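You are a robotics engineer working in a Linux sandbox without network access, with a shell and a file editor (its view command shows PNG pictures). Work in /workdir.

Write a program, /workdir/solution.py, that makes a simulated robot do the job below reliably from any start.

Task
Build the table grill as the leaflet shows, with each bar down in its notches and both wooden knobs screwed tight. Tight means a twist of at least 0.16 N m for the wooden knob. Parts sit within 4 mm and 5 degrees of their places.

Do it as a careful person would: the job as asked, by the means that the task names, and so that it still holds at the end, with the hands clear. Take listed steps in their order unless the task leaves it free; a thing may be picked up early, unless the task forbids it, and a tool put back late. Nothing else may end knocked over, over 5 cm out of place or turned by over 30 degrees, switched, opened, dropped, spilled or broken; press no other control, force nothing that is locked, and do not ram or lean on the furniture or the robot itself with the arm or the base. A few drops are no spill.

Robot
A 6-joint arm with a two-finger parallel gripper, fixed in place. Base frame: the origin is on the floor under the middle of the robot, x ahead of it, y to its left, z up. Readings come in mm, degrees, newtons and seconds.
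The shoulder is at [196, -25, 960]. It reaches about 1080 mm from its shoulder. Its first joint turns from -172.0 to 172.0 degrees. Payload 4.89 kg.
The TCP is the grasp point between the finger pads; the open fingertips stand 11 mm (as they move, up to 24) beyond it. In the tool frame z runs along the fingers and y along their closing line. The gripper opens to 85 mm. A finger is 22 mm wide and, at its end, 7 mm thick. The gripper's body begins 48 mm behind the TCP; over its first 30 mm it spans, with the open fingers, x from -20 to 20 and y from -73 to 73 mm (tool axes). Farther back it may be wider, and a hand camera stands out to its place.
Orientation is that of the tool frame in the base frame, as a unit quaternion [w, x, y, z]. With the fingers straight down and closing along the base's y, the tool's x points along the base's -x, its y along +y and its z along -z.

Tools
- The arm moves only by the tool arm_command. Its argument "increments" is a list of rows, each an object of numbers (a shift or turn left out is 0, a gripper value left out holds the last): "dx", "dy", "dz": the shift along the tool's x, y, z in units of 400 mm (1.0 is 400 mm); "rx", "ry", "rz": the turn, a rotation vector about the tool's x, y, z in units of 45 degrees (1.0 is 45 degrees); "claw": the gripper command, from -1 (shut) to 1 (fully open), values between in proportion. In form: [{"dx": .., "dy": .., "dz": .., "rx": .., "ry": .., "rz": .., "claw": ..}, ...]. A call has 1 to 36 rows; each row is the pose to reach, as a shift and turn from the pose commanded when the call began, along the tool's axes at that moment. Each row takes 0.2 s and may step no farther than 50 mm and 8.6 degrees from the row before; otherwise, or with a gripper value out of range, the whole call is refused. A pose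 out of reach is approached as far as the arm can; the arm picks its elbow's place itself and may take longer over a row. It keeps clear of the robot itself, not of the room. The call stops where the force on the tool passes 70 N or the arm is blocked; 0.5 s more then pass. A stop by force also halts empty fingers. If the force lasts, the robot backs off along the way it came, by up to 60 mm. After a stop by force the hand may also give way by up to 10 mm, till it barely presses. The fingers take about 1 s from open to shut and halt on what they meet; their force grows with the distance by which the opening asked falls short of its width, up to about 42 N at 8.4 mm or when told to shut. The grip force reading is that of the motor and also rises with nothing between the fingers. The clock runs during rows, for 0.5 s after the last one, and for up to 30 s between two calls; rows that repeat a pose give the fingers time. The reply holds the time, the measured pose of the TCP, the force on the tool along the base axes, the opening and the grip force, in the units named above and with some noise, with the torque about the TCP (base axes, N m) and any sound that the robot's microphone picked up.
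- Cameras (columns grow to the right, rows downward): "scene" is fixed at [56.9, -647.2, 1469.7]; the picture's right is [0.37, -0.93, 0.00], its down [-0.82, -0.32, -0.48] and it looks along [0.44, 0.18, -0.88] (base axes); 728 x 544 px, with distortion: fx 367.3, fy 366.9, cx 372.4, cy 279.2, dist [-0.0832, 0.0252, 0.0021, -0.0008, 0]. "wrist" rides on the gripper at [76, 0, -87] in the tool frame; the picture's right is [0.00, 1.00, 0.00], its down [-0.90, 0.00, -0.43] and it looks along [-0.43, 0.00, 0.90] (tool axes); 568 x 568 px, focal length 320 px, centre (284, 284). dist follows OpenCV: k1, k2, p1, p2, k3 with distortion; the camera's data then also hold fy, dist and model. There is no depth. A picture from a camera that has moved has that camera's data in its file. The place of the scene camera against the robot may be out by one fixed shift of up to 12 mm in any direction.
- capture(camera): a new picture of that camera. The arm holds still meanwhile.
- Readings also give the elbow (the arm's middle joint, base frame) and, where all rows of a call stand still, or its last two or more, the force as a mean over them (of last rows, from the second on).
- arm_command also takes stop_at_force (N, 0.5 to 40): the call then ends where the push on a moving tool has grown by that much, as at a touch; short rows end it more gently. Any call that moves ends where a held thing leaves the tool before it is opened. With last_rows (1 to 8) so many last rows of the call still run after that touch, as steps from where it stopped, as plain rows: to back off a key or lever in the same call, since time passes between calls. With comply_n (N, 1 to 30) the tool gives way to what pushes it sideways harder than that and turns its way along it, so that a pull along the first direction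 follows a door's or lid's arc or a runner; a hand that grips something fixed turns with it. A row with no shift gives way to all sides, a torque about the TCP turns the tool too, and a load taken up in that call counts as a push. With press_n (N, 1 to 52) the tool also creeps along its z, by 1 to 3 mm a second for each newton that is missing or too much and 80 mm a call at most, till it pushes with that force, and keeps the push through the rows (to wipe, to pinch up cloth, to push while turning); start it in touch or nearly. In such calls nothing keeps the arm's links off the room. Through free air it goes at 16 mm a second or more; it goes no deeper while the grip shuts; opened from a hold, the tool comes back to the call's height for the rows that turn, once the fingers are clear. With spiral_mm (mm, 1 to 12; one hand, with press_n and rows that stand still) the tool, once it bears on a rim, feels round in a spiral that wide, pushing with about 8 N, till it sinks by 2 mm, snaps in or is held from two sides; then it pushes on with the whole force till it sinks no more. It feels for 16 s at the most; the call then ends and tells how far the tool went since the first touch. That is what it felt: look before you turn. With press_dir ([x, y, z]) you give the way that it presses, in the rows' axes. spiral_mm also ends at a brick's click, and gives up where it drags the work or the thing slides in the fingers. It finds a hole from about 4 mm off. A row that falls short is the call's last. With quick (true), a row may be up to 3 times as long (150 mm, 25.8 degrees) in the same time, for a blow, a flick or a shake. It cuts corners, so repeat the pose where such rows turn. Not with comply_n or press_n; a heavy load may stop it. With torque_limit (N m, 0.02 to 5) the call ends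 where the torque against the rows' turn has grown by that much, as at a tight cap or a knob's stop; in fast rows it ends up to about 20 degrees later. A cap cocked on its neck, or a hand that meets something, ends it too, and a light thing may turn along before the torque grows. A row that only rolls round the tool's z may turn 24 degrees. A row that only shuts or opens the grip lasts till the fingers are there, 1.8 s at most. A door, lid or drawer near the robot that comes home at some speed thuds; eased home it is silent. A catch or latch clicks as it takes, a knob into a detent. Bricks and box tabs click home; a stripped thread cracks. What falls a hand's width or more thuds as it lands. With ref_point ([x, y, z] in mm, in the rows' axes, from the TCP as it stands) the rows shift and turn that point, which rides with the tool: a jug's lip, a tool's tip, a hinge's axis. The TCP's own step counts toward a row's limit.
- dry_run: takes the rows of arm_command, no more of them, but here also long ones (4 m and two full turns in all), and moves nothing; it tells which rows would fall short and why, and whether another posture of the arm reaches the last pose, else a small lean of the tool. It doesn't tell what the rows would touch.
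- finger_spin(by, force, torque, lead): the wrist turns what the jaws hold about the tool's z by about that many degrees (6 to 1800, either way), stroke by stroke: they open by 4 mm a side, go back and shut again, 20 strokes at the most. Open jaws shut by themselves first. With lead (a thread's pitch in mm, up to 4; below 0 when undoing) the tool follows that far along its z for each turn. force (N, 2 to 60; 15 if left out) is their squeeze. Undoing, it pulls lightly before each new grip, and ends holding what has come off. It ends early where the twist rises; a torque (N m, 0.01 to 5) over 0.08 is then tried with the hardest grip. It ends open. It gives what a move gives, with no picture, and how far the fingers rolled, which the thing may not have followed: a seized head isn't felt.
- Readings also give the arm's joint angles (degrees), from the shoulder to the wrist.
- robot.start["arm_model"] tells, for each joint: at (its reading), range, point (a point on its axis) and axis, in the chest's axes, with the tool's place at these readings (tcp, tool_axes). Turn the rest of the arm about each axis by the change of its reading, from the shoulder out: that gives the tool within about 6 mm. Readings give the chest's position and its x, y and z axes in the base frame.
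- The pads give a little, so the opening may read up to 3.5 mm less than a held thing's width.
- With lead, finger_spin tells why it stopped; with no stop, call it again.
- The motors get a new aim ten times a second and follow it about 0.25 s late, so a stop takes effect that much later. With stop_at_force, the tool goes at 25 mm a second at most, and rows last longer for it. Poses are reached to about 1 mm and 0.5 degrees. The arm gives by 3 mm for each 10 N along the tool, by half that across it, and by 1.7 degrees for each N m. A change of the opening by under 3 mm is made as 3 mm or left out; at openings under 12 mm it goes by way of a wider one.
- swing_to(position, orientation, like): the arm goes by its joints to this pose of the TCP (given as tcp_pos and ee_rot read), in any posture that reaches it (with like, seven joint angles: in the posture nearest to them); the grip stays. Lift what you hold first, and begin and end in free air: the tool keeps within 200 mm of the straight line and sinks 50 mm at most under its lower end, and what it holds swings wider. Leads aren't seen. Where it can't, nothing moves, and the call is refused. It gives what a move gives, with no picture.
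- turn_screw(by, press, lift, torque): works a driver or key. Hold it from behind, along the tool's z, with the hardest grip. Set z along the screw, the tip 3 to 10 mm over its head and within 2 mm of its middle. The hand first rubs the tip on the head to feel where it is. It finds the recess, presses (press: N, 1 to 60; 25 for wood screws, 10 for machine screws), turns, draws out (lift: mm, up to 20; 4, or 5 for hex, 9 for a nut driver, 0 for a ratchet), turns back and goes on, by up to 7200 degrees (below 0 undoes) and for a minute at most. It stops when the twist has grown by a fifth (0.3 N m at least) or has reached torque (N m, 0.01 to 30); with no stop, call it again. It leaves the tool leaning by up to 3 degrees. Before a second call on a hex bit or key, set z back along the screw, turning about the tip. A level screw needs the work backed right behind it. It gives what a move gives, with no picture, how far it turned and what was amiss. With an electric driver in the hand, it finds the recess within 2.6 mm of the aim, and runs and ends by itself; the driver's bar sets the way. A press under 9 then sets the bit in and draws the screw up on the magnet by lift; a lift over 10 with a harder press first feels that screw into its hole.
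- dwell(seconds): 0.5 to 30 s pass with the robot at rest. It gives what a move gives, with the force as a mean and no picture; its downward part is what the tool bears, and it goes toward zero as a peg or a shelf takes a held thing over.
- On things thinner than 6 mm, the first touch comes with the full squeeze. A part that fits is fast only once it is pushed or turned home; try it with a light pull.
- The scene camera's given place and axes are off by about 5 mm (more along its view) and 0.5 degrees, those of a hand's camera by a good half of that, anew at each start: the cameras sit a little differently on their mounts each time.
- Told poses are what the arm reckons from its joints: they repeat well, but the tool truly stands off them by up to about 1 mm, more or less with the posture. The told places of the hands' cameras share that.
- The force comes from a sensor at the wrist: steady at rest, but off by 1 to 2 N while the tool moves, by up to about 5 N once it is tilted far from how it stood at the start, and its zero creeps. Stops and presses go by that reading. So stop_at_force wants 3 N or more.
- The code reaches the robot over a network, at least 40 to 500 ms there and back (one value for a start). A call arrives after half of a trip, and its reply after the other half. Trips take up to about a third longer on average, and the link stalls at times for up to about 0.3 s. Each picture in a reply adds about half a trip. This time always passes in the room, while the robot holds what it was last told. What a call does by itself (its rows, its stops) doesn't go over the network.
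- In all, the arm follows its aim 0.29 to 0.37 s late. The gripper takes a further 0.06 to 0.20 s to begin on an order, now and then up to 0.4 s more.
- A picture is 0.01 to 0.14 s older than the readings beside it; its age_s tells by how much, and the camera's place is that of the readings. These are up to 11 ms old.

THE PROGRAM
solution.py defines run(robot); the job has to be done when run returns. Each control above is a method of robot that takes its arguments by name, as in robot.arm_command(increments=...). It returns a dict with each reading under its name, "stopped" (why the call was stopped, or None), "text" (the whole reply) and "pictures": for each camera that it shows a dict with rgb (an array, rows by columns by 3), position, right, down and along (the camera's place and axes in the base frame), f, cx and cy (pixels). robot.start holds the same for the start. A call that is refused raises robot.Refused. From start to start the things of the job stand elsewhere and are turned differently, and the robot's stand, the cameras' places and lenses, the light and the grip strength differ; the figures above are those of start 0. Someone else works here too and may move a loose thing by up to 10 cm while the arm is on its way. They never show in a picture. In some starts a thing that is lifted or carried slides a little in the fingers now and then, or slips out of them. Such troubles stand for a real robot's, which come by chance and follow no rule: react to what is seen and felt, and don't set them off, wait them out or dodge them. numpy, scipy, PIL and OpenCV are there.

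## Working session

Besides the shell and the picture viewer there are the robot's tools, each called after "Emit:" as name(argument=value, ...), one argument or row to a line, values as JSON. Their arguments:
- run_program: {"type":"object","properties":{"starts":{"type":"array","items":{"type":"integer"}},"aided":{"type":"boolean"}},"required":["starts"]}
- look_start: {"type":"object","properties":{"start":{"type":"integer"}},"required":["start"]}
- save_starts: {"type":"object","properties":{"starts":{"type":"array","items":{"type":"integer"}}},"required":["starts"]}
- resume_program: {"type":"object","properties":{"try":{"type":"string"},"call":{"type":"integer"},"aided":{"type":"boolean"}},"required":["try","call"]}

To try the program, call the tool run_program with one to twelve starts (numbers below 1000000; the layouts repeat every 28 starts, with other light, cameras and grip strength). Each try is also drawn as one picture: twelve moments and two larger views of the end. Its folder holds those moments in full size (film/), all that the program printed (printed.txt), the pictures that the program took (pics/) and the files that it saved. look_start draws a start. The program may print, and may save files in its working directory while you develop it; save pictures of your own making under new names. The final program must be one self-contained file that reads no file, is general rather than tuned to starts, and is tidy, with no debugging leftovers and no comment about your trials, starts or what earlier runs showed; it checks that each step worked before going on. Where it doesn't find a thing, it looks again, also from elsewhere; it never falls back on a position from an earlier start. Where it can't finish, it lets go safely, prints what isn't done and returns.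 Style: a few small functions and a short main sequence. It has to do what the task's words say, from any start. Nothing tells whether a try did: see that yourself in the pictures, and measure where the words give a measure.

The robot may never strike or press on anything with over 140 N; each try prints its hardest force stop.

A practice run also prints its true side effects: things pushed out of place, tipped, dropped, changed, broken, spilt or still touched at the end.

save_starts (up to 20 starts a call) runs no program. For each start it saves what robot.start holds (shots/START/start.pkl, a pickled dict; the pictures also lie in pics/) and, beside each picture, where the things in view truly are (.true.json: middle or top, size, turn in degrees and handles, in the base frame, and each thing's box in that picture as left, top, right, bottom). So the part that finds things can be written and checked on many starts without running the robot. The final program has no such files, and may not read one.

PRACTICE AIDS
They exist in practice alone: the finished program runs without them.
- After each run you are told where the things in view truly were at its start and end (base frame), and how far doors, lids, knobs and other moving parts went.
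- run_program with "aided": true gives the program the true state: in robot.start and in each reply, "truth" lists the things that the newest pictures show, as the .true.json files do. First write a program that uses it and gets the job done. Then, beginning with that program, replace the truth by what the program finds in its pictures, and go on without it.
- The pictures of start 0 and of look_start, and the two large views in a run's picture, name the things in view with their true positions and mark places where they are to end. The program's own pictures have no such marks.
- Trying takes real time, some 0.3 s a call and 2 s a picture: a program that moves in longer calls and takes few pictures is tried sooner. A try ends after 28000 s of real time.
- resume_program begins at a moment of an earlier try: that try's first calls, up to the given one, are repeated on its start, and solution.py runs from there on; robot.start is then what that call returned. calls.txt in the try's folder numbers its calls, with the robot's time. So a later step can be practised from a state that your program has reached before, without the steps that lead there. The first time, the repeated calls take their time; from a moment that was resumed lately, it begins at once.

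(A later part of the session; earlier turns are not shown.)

```bash
cd /workdir && wc -l src/*.py && cat src/c_arm.py && cat /tmp/w/out.txt | tail -20
```

```text
   57 src/a_geom.py
  173 src/b_models.py
  118 src/c_arm.py
  249 src/d_vision.py
  187 src/e_plan.py
  315 src/f_bench.py
  405 src/g_hands.py
   32 src/z_main.py
 1536 total

# ---------------------------------------------------------------- arm

SHOULDER = np.array([60, 0, 960])
UPPER_ARM, FOREARM, SIDE, WRIST, TOOL = 425, 392, 134, 100, 242
FLIP = frame(pitch=180)


def bearing(T):
    return np.degrees(np.arctan2(T[1, 3], T[0, 3] - SHOULDER[0]))


def radius(T):
    return norm((T[:3, 3] - SHOULDER)[:2])


def outward(T, distance):
    """T, shifted away from the robot."""
    return frame(apply(frame(yaw=bearing(T)), (distance, 0, 0))) @ T


def links(q):
    """The frames of the forearm's start and end, of the wrist and of the TCP at joint angles q."""
    elbow = frame(SHOULDER, q[0], q[1]) @ frame((0, 0, UPPER_ARM), pitch=q[2])
    end = elbow @ frame((0, 0, FOREARM), pitch=-q[3])
    wrist = end @ frame((WRIST, SIDE, 0), roll=90 - q[4])
    return elbow, end, wrist, wrist @ frame((0, 0, -TOOL), -q[5]) @ FLIP


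def joints(T, slack=0):
    """The joint angles that reach T with the elbow up, or None if they pass their safe ranges by over slack."""
    x, y, z = T[:3, 3] - TOOL * T[:3, 2] - SHOULDER
    out = np.sqrt(max(x * x + y * y - SIDE ** 2, 1))
    turn = np.degrees(np.arctan2(y, x) - np.arctan2(SIDE, out))
    pitch, roll, spin = Rotation.from_matrix((frame(yaw=-turn) @ T @ FLIP)[:3, :3]).as_euler("YXZ", degrees=True)
    out, z = out - WRIST * np.cos(np.radians(pitch)), z + WRIST * np.sin(np.radians(pitch))
    bend = np.arccos(np.clip((out ** 2 + z ** 2 - UPPER_ARM ** 2 - FOREARM ** 2) / (2 * UPPER_ARM * FOREARM), -1, 1))
    lift = np.arctan2(out, z) - np.arctan2(FOREARM * np.sin(bend), UPPER_ARM + FOREARM * np.cos(bend))
    lift, bend = np.degrees([lift, bend])
    if min(bend - 13, 145 - bend, pitch + 90, 45 - pitch, 66 - roll, 62.5 + roll, 170 - abs(spin)) > -slack:
        return np.array([turn, lift, bend, lift + bend - pitch, 90 - roll, -spin])


def drawn_in(T):
    """T, moved towards the robot until the arm is no longer stretched."""
    while joints(T, 180)[2] < 13 and radius(T) > 400:
        T = outward(T, -5)
    return T


def swing(A, B):
    """Poses from A to B by way of the joints, which keeps them inside their ranges."""
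    start, goal = joints(A, 180), joints(B, 180)
    n = 1
    while True:
        poses = [links(q)[-1] for q in np.linspace(start, goal, n + 1)]
        if all(len(line(P, Q)) == 1 for P, Q in zip(poses, poses[1:])):
            return poses[1:]
        n += 1 + n // 8


def told_pose(reply):
    w, x, y, z = reply["ee_rot"]
    return screw([*reply["tcp_pos"], *Rotation.from_quat([x, y, z, w]).as_rotvec(degrees=True)])


class Arm:
    """Keeps track of the commanded pose, from which the robot counts each call's rows.
    Its poses are shifted to agree with the camera's told place, from which all parts are measured."""

    def __init__(self, robot):
        self.robot, self.width, self.offset = robot, 85, np.eye(4)
        self.note(robot.start, 1)

    def note(self, reply, trust):
        self.reply, self.pose = reply, self.offset @ told_pose(reply)
        self.aim = self.pose if trust == 1 else self.aim @ screw(trust * unscrew(inv(self.aim) @ self.pose))

    def agree(self, reply, T):
        """Takes the place of T to be the one that the reply tells."""
        shift = frame((T - self.offset @ told_pose(reply))[:3, 3])
        self.offset, self.pose, self.aim = shift @ self.offset, shift @ self.pose, shift @ self.aim

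    def follow(self, poses, width=None, **limits):
        """Moves through the poses; False if the move was cut short."""
        self.width = self.width if width is None else width
        poses = [*poses, poses[-1]]
        while poses:
            steps = [unscrew(inv(self.aim) @ T) for T in poses[:36]]
            steps = steps[:next((i for i, step in enumerate(steps) if norm(step[3:]) > 170), 36)]
            rows = [dict(zip(("dx", "dy", "dz", "rx", "ry", "rz"), (step / np.repeat([400, 45], 3)).tolist()),
                         claw=self.width / 42.5 - 1) for step in steps]
            reply = self.robot.arm_command(increments=rows, **limits)
            self.aim, poses = poses[len(rows) - 1], poses[len(rows):]
            if reply["stopped"] or "out of reach" in reply["text"]:
                self.note(reply, 1)
                return False
            self.note(reply, 0 if limits or poses else 0.4)
        return True

    def move(self, T, width=None):
        return self.follow(line(self.aim, T), width)

    def feel(self, *poses, force=5):
        """Moves slowly through the poses, the last stretch more slowly still, or until the hand meets something."""
        poses = [self.aim, *poses]
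        steps = [4] * (len(poses) - 2) + [1.5]
        way = [T for A, B, mm in zip(poses, poses[1:], steps) for T in line(A, B, mm, 1)]
        return self.follow(way, stop_at_force=force)

    def press(self, poses, force, **search):
        """Moves through the poses while it pushes down with that force."""
        self.follow(poses, press_n=force, press_dir=(-self.aim[2, :3]).tolist(), **search)
        self.note(self.reply, 1)

    def grip(self, width):
        self.follow([self.aim], width)
        return self.reply["opening"]
173 Counter({'comb': 72, 'knob': 35, 'gutter': 26, 'bar': 13, 'coal grate': 11, 'drip cup': 10, 'ash pan': 6})
173 Counter({'comb': 72, 'knob': 35, 'gutter': 26, 'bar': 13, 'coal grate': 11, 'drip cup': 10, 'ash pan': 6})
```

```bash
cd /workdir && cat src/a_geom.py src/b_models.py
```

```text
"""Builds the table grill: knobs, ash pan, coal grate, drip cup, gutter, combs and bars.

Poses are 4x4 matrices in the base frame (mm). Parts are found by matching their models to the
wrist camera's pictures, and every step is checked the same way before the next one begins.
"""
from copy import copy
from functools import lru_cache
from itertools import islice, product

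import cv2
import numpy as np
from numpy.linalg import inv, norm
from scipy.spatial import ConvexHull
from scipy.spatial.distance import cdist
from scipy.spatial.transform import Rotation


# ---------------------------------------------------------------- poses

def frame(xyz=(0, 0, 0), yaw=0, pitch=0, roll=0):
    T = np.eye(4)
    T[:3, :3] = Rotation.from_euler("ZYX", [yaw, pitch, roll], degrees=True).as_matrix()
    T[:3, 3] = xyz
    return T


def screw(v):
    """The pose of a shift (mm) and a rotation vector (degrees), given as six numbers."""
    T = np.eye(4)
    T[:3, :3] = Rotation.from_rotvec(v[3:], degrees=True).as_matrix()
    T[:3, 3] = v[:3]
    return T


def unscrew(T):
    return np.r_[T[:3, 3], Rotation.from_matrix(T[:3, :3]).as_rotvec(degrees=True)]


def apply(T, points):
    return np.asarray(points, float) @ T[:3, :3].T + T[:3, 3]


def raised(T, height):
    return frame((0, 0, height)) @ T


def tool(xyz, yaw=0, tilt=0):
    """A hand pointing down, leaning about its closing line (below 0: the camera side is up)."""
    return frame(xyz, yaw, 180 - tilt)


def line(A, B, mm=45, degrees=8):
    """Evenly spaced poses from A (left out) to B."""
    v = unscrew(inv(A) @ B)
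    n = int(max(norm(v[:3]) / mm, norm(v[3:]) / degrees)) + 1
    return [A @ screw(v * i / n) for i in range(1, n + 1)]


# ---------------------------------------------------------------- models

RANDOM = np.random.default_rng(0)


def block(xs, ys, zs):
    return np.array(list(product(xs, ys, zs)), float)


def plate(outline, ys):
    return np.array([(x, y, z) for x, z in outline for y in ys], float)


def rod(x, y, profile, sides=24):
    angles = np.arange(sides) * 2 * np.pi / sides
    return np.array([(x + r * np.cos(a), y + r * np.sin(a), z) for r, z in profile for a in angles])


def pot(y, inner, outer, foot, top):
    return [rod(0, y, [(outer, foot), (outer, top)]), rod(0, y, [(inner, top - 1), (inner, top + 0.3)])]


def mirrored(axis, *solids):
    return [*solids, *(solid * np.where(np.arange(3) == axis, -1, 1) for solid in solids)]


def across(solid):
    return solid[:, [1, 0, 2]]


def tray(length, width, wall, foot, top, flare=0):
    def side(out, half):
        return np.array([(out - d - t, s * (half - d), z) for d, z in ((flare, foot), (0, top))
                         for t in (0, wall) for s in (-1, 1)])
    floor = block((flare - length, length - flare), (flare - width, width - flare), (foot, foot + wall))
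    return [floor, *mirrored(0, side(length, width)), *mirrored(1, across(side(width, length)))]


class Shape:
    """A union of convex solids, with points along its edges, their directions and their two face normals."""

    def __init__(self, solids, spacing=3):
        self.solids = solids
        hulls = [ConvexHull(solid) for solid in solids]
        self.planes = [np.unique(hull.equations.round(5), axis=0) for hull in hulls]
        rows = []
        for hull in hulls:
            for i, j in ((i, j) for i, beside in enumerate(hull.neighbors) for j in beside if j > i):
                normals = hull.equations[[i, j], :3]
                if normals[0] @ normals[1] < 0.9999:
                    a, b = hull.points[np.intersect1d(hull.simplices[i], hull.simplices[j])]
                    n = int(max(norm(b - a) / spacing, norm(b - a) > 1.4))
                    rows += [[a + (b - a) * (k + 0.5) / n, (b - a) / norm(b - a), *normals] for k in range(n)]
        rows = np.array(rows)
        for one, other in ((2, 3), (3, 2)):
            inward = rows[:, one] * (rows[:, one] * rows[:, other]).sum(1)[:, None] - rows[:, other]
            rows = rows[self.distance(rows[:, 0] + 0.2 * (rows[:, one] + inward / norm(inward, axis=1)[:, None])) > 0]
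        self.points, self.along, self.normals = rows[:, 0], rows[:, 1], rows[:, 2:]
        self.rarity = ((self.along @ self.along.T) ** 8).mean(1) ** -0.5
        self.middle = (self.points.min(0) + self.points.max(0)) / 2
        faces = np.vstack([hull.points[hull.simplices] for hull in hulls])
        areas = norm(np.cross(faces[:, 1] - faces[:, 0], faces[:, 2] - faces[:, 0]), axis=1) / 2
        faces = np.repeat(faces, (areas / 150).astype(int), axis=0)
        self.skin = np.r_[self.points, (RANDOM.dirichlet([1, 1, 1], len(faces))[..., None] * faces).sum(1)]

    def distance(self, points):
        """How far at least each point lies outside the shape."""
        return np.min([(points @ p[:, :3].T + p[:, 3]).max(1) for p in self.planes], 0)

    def hides(self, points, eye, margin=-0.15):
        hidden = np.zeros(len(points), bool)
        for p in self.planes:
            a, b = points @ p[:, :3].T + p[:, 3] - margin, p[:, :3] @ eye + p[:, 3] - margin
            cut = a / (a - b + 1e-9)
            hidden |= np.where(a > 0, np.where(b < 0, cut, 9), 0).max(1) < np.where((b > 0) & (a <= 0), cut, 1).min(1)
        return hidden

    def outline(self, eye):
        """The indices of the points on contours and creases that show from eye."""
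        facing = np.einsum("ij,ikj->ik", eye - self.points, self.normals) > 0
        sharp = (self.normals[:, 0] * self.normals[:, 1]).sum(1) < 0.75
        shown = np.flatnonzero((facing[:, 0] != facing[:, 1]) | (facing[:, 0] & sharp))
        return shown[~self.hides(self.points[shown], eye)]


def firebox_solids():
    def wall(outline):
        return across(plate(outline, (115, 118)))
    end = [wall([(-70, 29), (-53, 29), (-53, 82), (-54.5, 86), (-70, 86)]),
           wall([(70, 29), (53, 29), (53, 82), (54.5, 86), (70, 86)]),
           wall([(-47, 29), (47, 29), (47, 82), (45.5, 86), (-45.5, 86), (-47, 82)]),
           block((115, 118), (-54, -46), (29, 69)), block((115, 118), (46, 54), (29, 74.4)),
           block((102, 117), (-67, 67), (45, 53)),
           block((117, 172), (-14, 14), (63, 66)), rod(157.8, 0, [(4, 65), (4, 82)], 16),
           block((100, 117), (-111, -69), (65, 68)), block((114.4, 117), (-111, -82), (65, 78)),
           block((100, 117), (-112.3, -109.4), (65, 78)), block((100, 117), (-84, -81.5), (65, 78)),
           *mirrored(1, rod(100, 54, [(6.5, 0), (6.5, 30)], 12))]
    return [block((-118, 118), (-70, 70), (29, 32)), *mirrored(1, block((-118, 118), (67, 70), (29, 86))),
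            *mirrored(0, *end), *pot(-97.2, 18.8, 21.8, 25, 37)]


def grate_solids():
    bars = [block((-113, 113), (y - 2.75, y + 2.75), (0, 3.8)) for y in np.arange(-4, 5) * 15.53]
    rails = [block(xs, (-64.9, 64.9), (0, 3.8)) for xs in ((-113, -106), (-4, 4), (106, 113))]
    return [*bars, *rails, block((-7.2, 7.2), (-19.5, 19.5), (1, 21.5))]


def comb_solids(ys):
    keel = plate([(-110, 0), (110, 0), (115, 10), (115, 12), (-115, 12), (-115, 10)], ys)
    end = plate([(107.7, 10), (126, 10), (126, 37), (114, 51), (109.5, 51), (107.7, 47)], ys)
    flanks = plate([(-19, 11), (19, 11), (19, 36), (6.3, 47), (-6.3, 47), (-19, 36)], ys)
    top = plate([(-6.3, 47), (6.3, 47), (4.8, 51), (-4.8, 51)], ys)
    return [keel, *mirrored(0, end, flanks[flanks[:, 0] < 9] + (114, 0, 0)),
            *(solid + (x, 0, 0) for solid in (flanks, top) for x in range(-76, 77, 38))]


def bar_solids():
    return mirrored(0, plate([(0, 6), (12.2, 16.6), (10.2, 17.4), (0, 8.8)], (-95, 95)),
                    block((10.2, 12.2), (-95, 95), (16.6, 23)))


def fingertip(width):
    return np.interp(width, [0, 20, 40, 60, 85], [23.8, 24.1, 22.4, 18.7, 10.7])


@lru_cache(None)
def hand(width):
    """The hand at this opening: fingers, palm, wrist and, last, the camera."""
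    tip, gap, knuckle = fingertip(width), width / 2, 66 + width / 12
    pad = plate([(gap, tip), (gap + 7, tip), (gap + 8, tip - 38), (gap, tip - 38)], (-11, 11))
    back = plate([(gap + 7, tip - 6), (gap + 13.5, tip - 6), (gap + 14.7, tip - 31), (gap + 7, tip - 31)], (-7.5, 7.5))
    joint = block((gap + 7, gap + 21), (-14, 14), (tip - 31, tip - 42))
    link = plate([(gap, tip - 38), (gap + 30, tip - 42), (knuckle, -66), (knuckle, -95), (6, -85), (6, -70)], (-18, 18))
    palm = plate([(-8, -48), (8, -48), (20, -55), (20, -80), (-20, -80), (-20, -55)], (-30, 30))
    return Shape([*mirrored(1, across(pad), across(back), across(joint), across(link)),
                  palm, rod(0, 0, [(38, -66), (44, -200)], 12),
                  block((-62, -30), (-15, 15), (-90, -125)), block((62, 105), (-18, 18), (-78, -125))], 6)


SHAPES = {
    "firebox": Shape(firebox_solids()),
    "knob": Shape([rod(0, 0, [(11, 0), (11, 18)]), rod(0, 0, [(11.2, 17.3), (16, 23.2), (16, 39.5), (12, 45)]),
                   rod(0, 0, [(4.6, -0.3), (4.6, 1)], 12)], 2),
    "ash pan": Shape([*tray(100, 64.5, 1.5, 0, 12, 2), block((-6, 6), (-23, 23), (1, 19))]),
    "coal grate": Shape(grate_solids(), 4),
    "drip cup": Shape(pot(0, 15.3, 18, 0, 31)),
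    "gutter": Shape([*tray(113.5, 11, 2, 0, 19), rod(0, 0, [(4, -0.3), (4, 2.3)], 16)]),
    "comb": Shape(comb_solids((-2, 2))),
    "bar": Shape(bar_solids()),
    "leaflet": Shape([plate([(0, 0), (134, 265), (137, 265), (3, 0)], (-210, 210))], 6),
    "rack": Shape([*mirrored(1, *comb_solids((60, 68))), *mirrored(0, block((89, 101), (-61, 61), (0, 12)))]),
    "stand": Shape([block((-75, 75), (-33, 33), (0, 6)),
                    *mirrored(1, *(block((-75, 75), ys, (5, 17)) for ys in ((9, 16.3), (21.7, 29))))]),
}


def rolled(name, T, angle, yaw=0):
    """A part's pose T, turned about the middle of the part: about its upright axis, then about its long one."""
    middle = frame(SHAPES[name].middle)
    return T @ middle @ (frame(yaw=yaw, pitch=angle) if name == "bar" else frame(yaw=yaw, roll=angle)) @ inv(middle)


def laid(name, angle):
    """The pose of a part that lies on the plane z = 0, rolled by that angle."""
    T = rolled(name, frame(-SHAPES[name].middle), angle)
    return raised(T, -apply(T, np.vstack(SHAPES[name].solids))[:, 2].min())


def heading(name, T):
    """The compass direction of a part's long axis."""
    x, y, _ = T[:3, int(name == "bar")]
    return np.degrees(np.arctan2(y, x))
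```

```bash
cd /workdir && cat src/d_vision.py
```

```text
# ---------------------------------------------------------------- vision

CELL = 3
TINTS = {"firebox": (0.6, -0.17), "knob": (0.2, 0.25)}
GREY = (-0.17, -0.23)
LEVELS = {"firebox": 70, "knob": 25, "ash pan": 10, "coal grate": 3, "drip cup": 22,
          "gutter": 14, "comb": 30, "bar": 19}


def camera_pose(picture):
    T = np.eye(4)
    T[:3] = np.transpose([picture[key] for key in ("right", "down", "along", "position")])
    return screw(unscrew(T))


class View:
    """A wrist picture: where it was taken from, its log colours and its edges, the hand blanked out."""

    def __init__(self, picture, camera, mount, width):
        self.told = camera_pose(picture)
        self.tcp, self.pose, self.f = self.told @ inv(camera), self.told @ mount, picture["f"]
        self.centre = np.array([picture["cx"], picture["cy"]]) - 0.5
        self.rgb = picture["rgb"].astype(np.float32)
        self.logs = cv2.GaussianBlur(np.log(self.rgb + 25), (0, 0), 0.6)
        free = np.pad(np.ones(np.subtract(self.rgb.shape[:2], 2), np.uint8), 1)
        for solid in hand(round(width)).solids[:9]:
            cv2.fillConvexPoly(free, self.silhouette(self.tcp, solid), 0)
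        self.free = self.unknown = cv2.erode(free, np.ones((9, 9))).astype(np.float32)
        gy, gx = np.gradient(self.logs, axis=(0, 1))
        tensor = np.dstack([(gx * gx - gy * gy).sum(2), (2 * gx * gy).sum(2)])
        self.edges = tensor * (self.free / ((gx * gx + gy * gy).sum(2) + 0.04 ** 2))[..., None]

    def pixels(self, points):
        seen = apply(inv(self.pose), points)
        return seen[..., :2] / np.maximum(seen[..., 2:], 5) * self.f + self.centre

    def silhouette(self, T, solid):
        return cv2.convexHull(self.pixels(apply(T, solid)).astype(np.int32))

    def outline(self, shape, T, others):
        """The shape's edge points that this view shows, each with a second point along its edge:
        the farther off, the rarer and so the more telling that direction is."""
        eye = self.pose[:3, 3]
        shown = shape.outline(apply(inv(T), eye))
        pairs = np.stack([shape.points[shown], (shape.points + shape.along * shape.rarity[:, None])[shown]])
        pairs = pairs[:, sample(self.free, self.pixels(apply(T, pairs[:1])))[0] > 0.99]
        for other, pose in others:
            pairs = pairs[:, ~other.hides(apply(inv(pose) @ T, pairs[0]), apply(inv(pose), eye))]
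        return pairs

    def past(self, shape, T):
        """This view with the shape blanked out, so that what it hides counts neither for nor against."""
        view = copy(self)
        view.free = view.unknown = self.free.copy()
        for solid in shape.solids:
            cv2.fillConvexPoly(view.free, self.silhouette(T, solid), 0)
        return view

    def without(self, known):
        """This view less the edges of the known things, whose faces count for little."""
        view = copy(self)
        view.edges, view.unknown = self.edges.copy(), self.free.copy()
        for shape, T in known:
            shown = self.outline(shape, T, [other for other in known if other[1] is not T])[0]
            for pixel in self.pixels(apply(T, shown)).round().astype(int).tolist():
                cv2.circle(view.edges, pixel, 2, (0, 0), -1)
            for solid in shape.solids:
                cv2.fillConvexPoly(view.unknown, self.silhouette(T, solid), 0.35)
        view.unknown *= self.free
        return view


def sample(image, pixels, kind=cv2.INTER_LINEAR):
    if not pixels.size:
        return np.zeros(pixels.shape[:-1] + image.shape[2:])
    pixels = pixels.astype(np.float32)
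    return cv2.remap(image, pixels[..., 0], pixels[..., 1], kind)


def support(poses, outlines, blur):
    """For each pose, how well the outlines lie on picture edges of their direction: 1 at best."""
    total, weight = np.zeros(len(poses)), 1e-9
    for view, pairs in outlines:
        pairs = pairs[:, ::len(poses) * pairs.shape[1] // 150000 + 1]
        u = view.pixels(pairs[:, None] @ poses[:, :3, :3].transpose(0, 2, 1) + poses[:, None, :3, 3])
        width = blur * view.f / norm(poses[0, :3, 3] - view.pose[:3, 3])
        edges = sample(cv2.GaussianBlur(view.edges, (0, 0), width + 0.4), u[0])
        turn = 2 * np.arctan2(u[1, ..., 1] - u[0, ..., 1], u[1, ..., 0] - u[0, ..., 0])
        length = norm(u[1, 0] - u[0, 0], axis=1)
        total -= (edges[..., 0] * np.cos(turn) + edges[..., 1] * np.sin(turn)) @ length
        weight += length.sum()
    return total / weight


def evidence(T, outlines):
    """How much picture edge the outlines at T account for. Edges that nearly coincide in a picture share the credit."""
    total = 0
    for view, (points, ahead) in outlines:
        u = view.pixels(apply(T, points))
        steps = (ahead - points) / np.exp(-cdist(u, u, "sqeuclidean") / 8).sum(1)[:, None] ** 0.7
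        share = support(T[None], [(view, np.stack([points, points + steps]))], 0)[0]
        total += (share - 0.35) * norm(steps, axis=1).sum()
    return total


def pulls(view, points, width):
    """The nearest picture edge across each outline point: its offset, its weight and the way it pulls."""
    u = view.pixels(points)
    along = (u[1] - u[0]) / (norm(u[1] - u[0], axis=1)[:, None] + 1e-9)
    normal = along[:, ::-1] * (-1, 1)
    steps = np.arange(-2 * width - 2, 2 * width + 2.1, 0.5)
    probe = u[0][:, None] + steps[:, None] * normal[:, None]
    profile = sum(sample(view.logs, probe + k * along[:, None], cv2.INTER_CUBIC) for k in (-1.5, 0, 1.5)) / 3
    slope = norm(profile[:, 2:] - profile[:, :-2], axis=2)
    a, b, c = slope[:, :-2], slope[:, 1:-1], slope[:, 2:]
    offset = steps[2:-2] + 0.25 * (a - c) / np.minimum(a - 2 * b + c, -1e-6)
    weight = np.where((b >= a) & (b > c), b ** 2 / (b ** 2 + 0.07 ** 2) * np.exp(-0.5 * (offset / width) ** 2), 0)
    best = np.arange(len(weight)), weight.argmax(1)
    seen = apply(inv(view.pose), points[0])
    way = np.c_[normal, -(normal * seen[:, :2]).sum(1) / seen[:, 2]] * view.f / seen[:, 2:]
    return offset[best], weight[best], way @ view.pose[:3, :3].T


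def levers(points, way, axes):
    """How the pulls change as the points shift along and turn about the given axes."""
    way = way @ axes[:3, :3]
    return np.c_[way, np.radians(np.cross(apply(inv(axes), points), way))]


def snap(T, outlines, leeway, axes, widths=(2, 1.5, 1, 1, 0.8, 0.8)):
    """T, moved within the leeway (along and about axes) until the outlines lie on the edges."""
    v, prior = np.zeros(6), 8 / (np.square(leeway) + 1e-9)
    for width in widths:
        A, b, moved = np.diag(prior), -prior * v, axes @ screw(v)
        for view, pairs in outlines:
            points = apply(moved @ inv(axes) @ T, pairs)
            offset, weight, way = pulls(view, points, width)
            J = levers(points[0], way, moved)
            A, b = A + J.T @ (J * weight[:, None]), b + J.T @ (weight * offset)
        v = unscrew(screw(v) @ screw(1.4 * np.linalg.solve(A, b)))
    return axes @ screw(v) @ inv(axes) @ T


def outlines_of(shape, T, views, others=()):
    found = [(view, view.outline(shape, T, others)) for view in views]
    return [(view, pairs) for view, pairs in found if pairs.shape[1] > 10]


def fit(shape, T, views, leeway, axes=None, others=()):
    """The pose that the views support best, and that support. In case of doubt it is the one next to T."""
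    axes = frame(apply(T, shape.middle)) if axes is None else axes
    outlines, leeway = outlines_of(shape, T, views, others), np.array(leeway, float)
    if not outlines:
        return T, 0
    tries, count = np.zeros((1, 6)), 1500
    for share in (1, 0.3, 0.1):
        tries = np.r_[tries, tries[np.arange(count) % len(tries)] + RANDOM.uniform(-share, share, (count, 6)) * leeway]
        poses = np.tile(np.eye(4), (len(tries), 1, 1))
        poses[:, :3, :3], poses[:, :3, 3] = Rotation.from_rotvec(tries[:, 3:], degrees=True).as_matrix(), tries[:, :3]
        poses = axes @ poses @ inv(axes) @ T
        order = np.argsort(-support(poses, outlines, share * leeway[:3].max() / 10))
        tries, count = tries[order[:12]], 400
    results = []
    for pose in (T, poses[order[0]]):
        outlines = outlines_of(shape, pose, views, others)
        pose = snap(pose, outlines, leeway, axes)
        results.append((pose, support(pose[None], outlines, 0)[0]))
    near, far = results
    return far if far[1] > near[1] + 0.025 else near


def calibrate(shape, T, views):
    """Fits the shape's pose and the camera's true seat on the hand together: the support, the pose and the seat."""
    mount = np.eye(4)
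    for width in (6, 5, 4, 3, 3, 2, 2, 1.5, 1.5, 1, 1, 1, 0.8, 0.8):
        A, b = np.diag([1, 1, 1, 1e9, 1e9, 1, 1, 1, 1, 50, 50, 50.0]), np.zeros(12)
        for view in views:
            view.pose = view.told @ mount
        outlines = outlines_of(shape, T, views)
        for view, pairs in outlines:
            points = apply(T, pairs)
            offset, weight, way = pulls(view, points, width)
            J = np.c_[levers(points[0], way, T), -levers(points[0], way, view.pose)]
            A, b = A + J.T @ (J * weight[:, None]), b + J.T @ (weight * offset)
        step = 1.4 * np.linalg.solve(A, b)
        T, mount = T @ screw(step[:6]), mount @ screw(step[6:])
    return support(T[None], outlines, 0)[0], T, mount


def jaws_seen(view, mount):
    """Where the wide open jaws stand against the view's TCP, by the edges of their pads."""
    view.pose = view.told @ mount
    corners = np.array([(-9.8, 42.3, -18), (-9.8, 42.3, 8.9), (9.4, 42.3, 8.9),
                        (9.4, 50.6, 8.9), (9.4, 50.6, -25.9), (9.4, 42.3, -25.9)])
    edges = [(np.linspace(a, b, 14)[2:-2], (b - a) / norm(b - a))
             for pad in mirrored(1, corners) for a, b in zip(pad, pad[1:])]
    pairs = np.hstack([[points, points + along] for points, along in edges])
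    jaws = snap(view.tcp, [(view, pairs)], (2, 2, 2, 0, 0, 0), view.tcp, (4, 3, 3, 2, 2, 1.5, 1, 1, 0.8))
    return unscrew(inv(view.tcp) @ jaws)


def plan_view(views, images, grid):
    """The mean of one image for each view at a grid of points."""
    total, count = 0, 1e-3
    for view, image in zip(views, images):
        u = view.pixels(grid)
        total, count = total + sample(image * view.unknown, u), count + sample(view.free, u)
    return total / count


def likeness(name, views):
    """For each view, how much each pixel has the named thing's colour rather than the table's."""
    logs = [np.log(cv2.GaussianBlur(view.rgb, (0, 0), 0.8) + 6) for view in views]
    colours = [np.dstack([-np.diff(log), log.mean(2)]) for log in logs]
    lit = np.vstack([colour[view.free > 0][::50] for view, colour in zip(views, colours)])
    table = np.median(lit[(lit[:, 0] > 0.08) & (lit[:, 1] > lit[:, 0])], axis=0)
    result = []
    for colour in (colour - table for colour in colours):
        tint = np.float32(TINTS.get(name, GREY))
        share = colour[..., :2] @ tint / (tint @ tint)
        aside = norm(colour[..., :2] - share[..., None] * tint, axis=2) / norm(tint)
        like = np.clip(2 * share - 0.4 - 2 * np.maximum(aside - 0.35 * share, 0), 0, 1)
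        dark = np.clip(0.8 * like - 2 * colour[..., 2] - 0.8, 0, 1)
        result.append(dark if name == "comb" else like)
    return result


def sightings(name, rest, views, centre, reach):
    """Rough poses, best first, at which the thing's footprint has its colour and the rim around it has not."""
    solids = [apply(rest, solid) for solid in SHAPES[name].solids[:3 if name == "firebox" else None]]
    x, y = np.meshgrid(*(centre[k] + np.arange(-reach, reach, CELL) for k in (0, 1)))
    z = np.full(x.shape, apply(rest, (0, 0, LEVELS[name]))[2])
    plan = plan_view(views, likeness(name, views), np.dstack([x, y, z]))
    band = 8 if name == "firebox" else 3
    half = int(norm(np.vstack(solids)[:, :2], axis=1).max() / CELL) + 2 * band + 4
    yaws, scores = np.arange(0, 360 if name == "knob" else 180, 4 if half > 30 else 20), []
    for yaw in yaws:
        foot = np.zeros((2 * half + 1,) * 2, np.uint8)
        for solid in solids:
            corners = (apply(frame(yaw=yaw), solid)[:, :2] / CELL + half) * 16
            cv2.fillConvexPoly(foot, cv2.convexHull(corners.astype(np.int32)), 1, shift=4)
        foot = cv2.dilate(foot, np.ones((3, 3)), iterations=3 * (name == "comb"))
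        rim = cv2.dilate(foot, np.ones((3, 3)), iterations=band) - foot
        scores.append(cv2.filter2D(plan, -1, foot / foot.sum() - rim / rim.sum()))
    best, turn = np.max(scores, 0), np.argmax(scores, 0)
    peaks = zip(*np.nonzero((best == cv2.dilate(best, np.ones((9, 9)))) & (best > 0.1)))
    return [(frame((x[at], y[at], 0), yaws[turn[at]]) @ rest, best[at])
            for at in sorted(peaks, key=lambda at: -best[at])]
```

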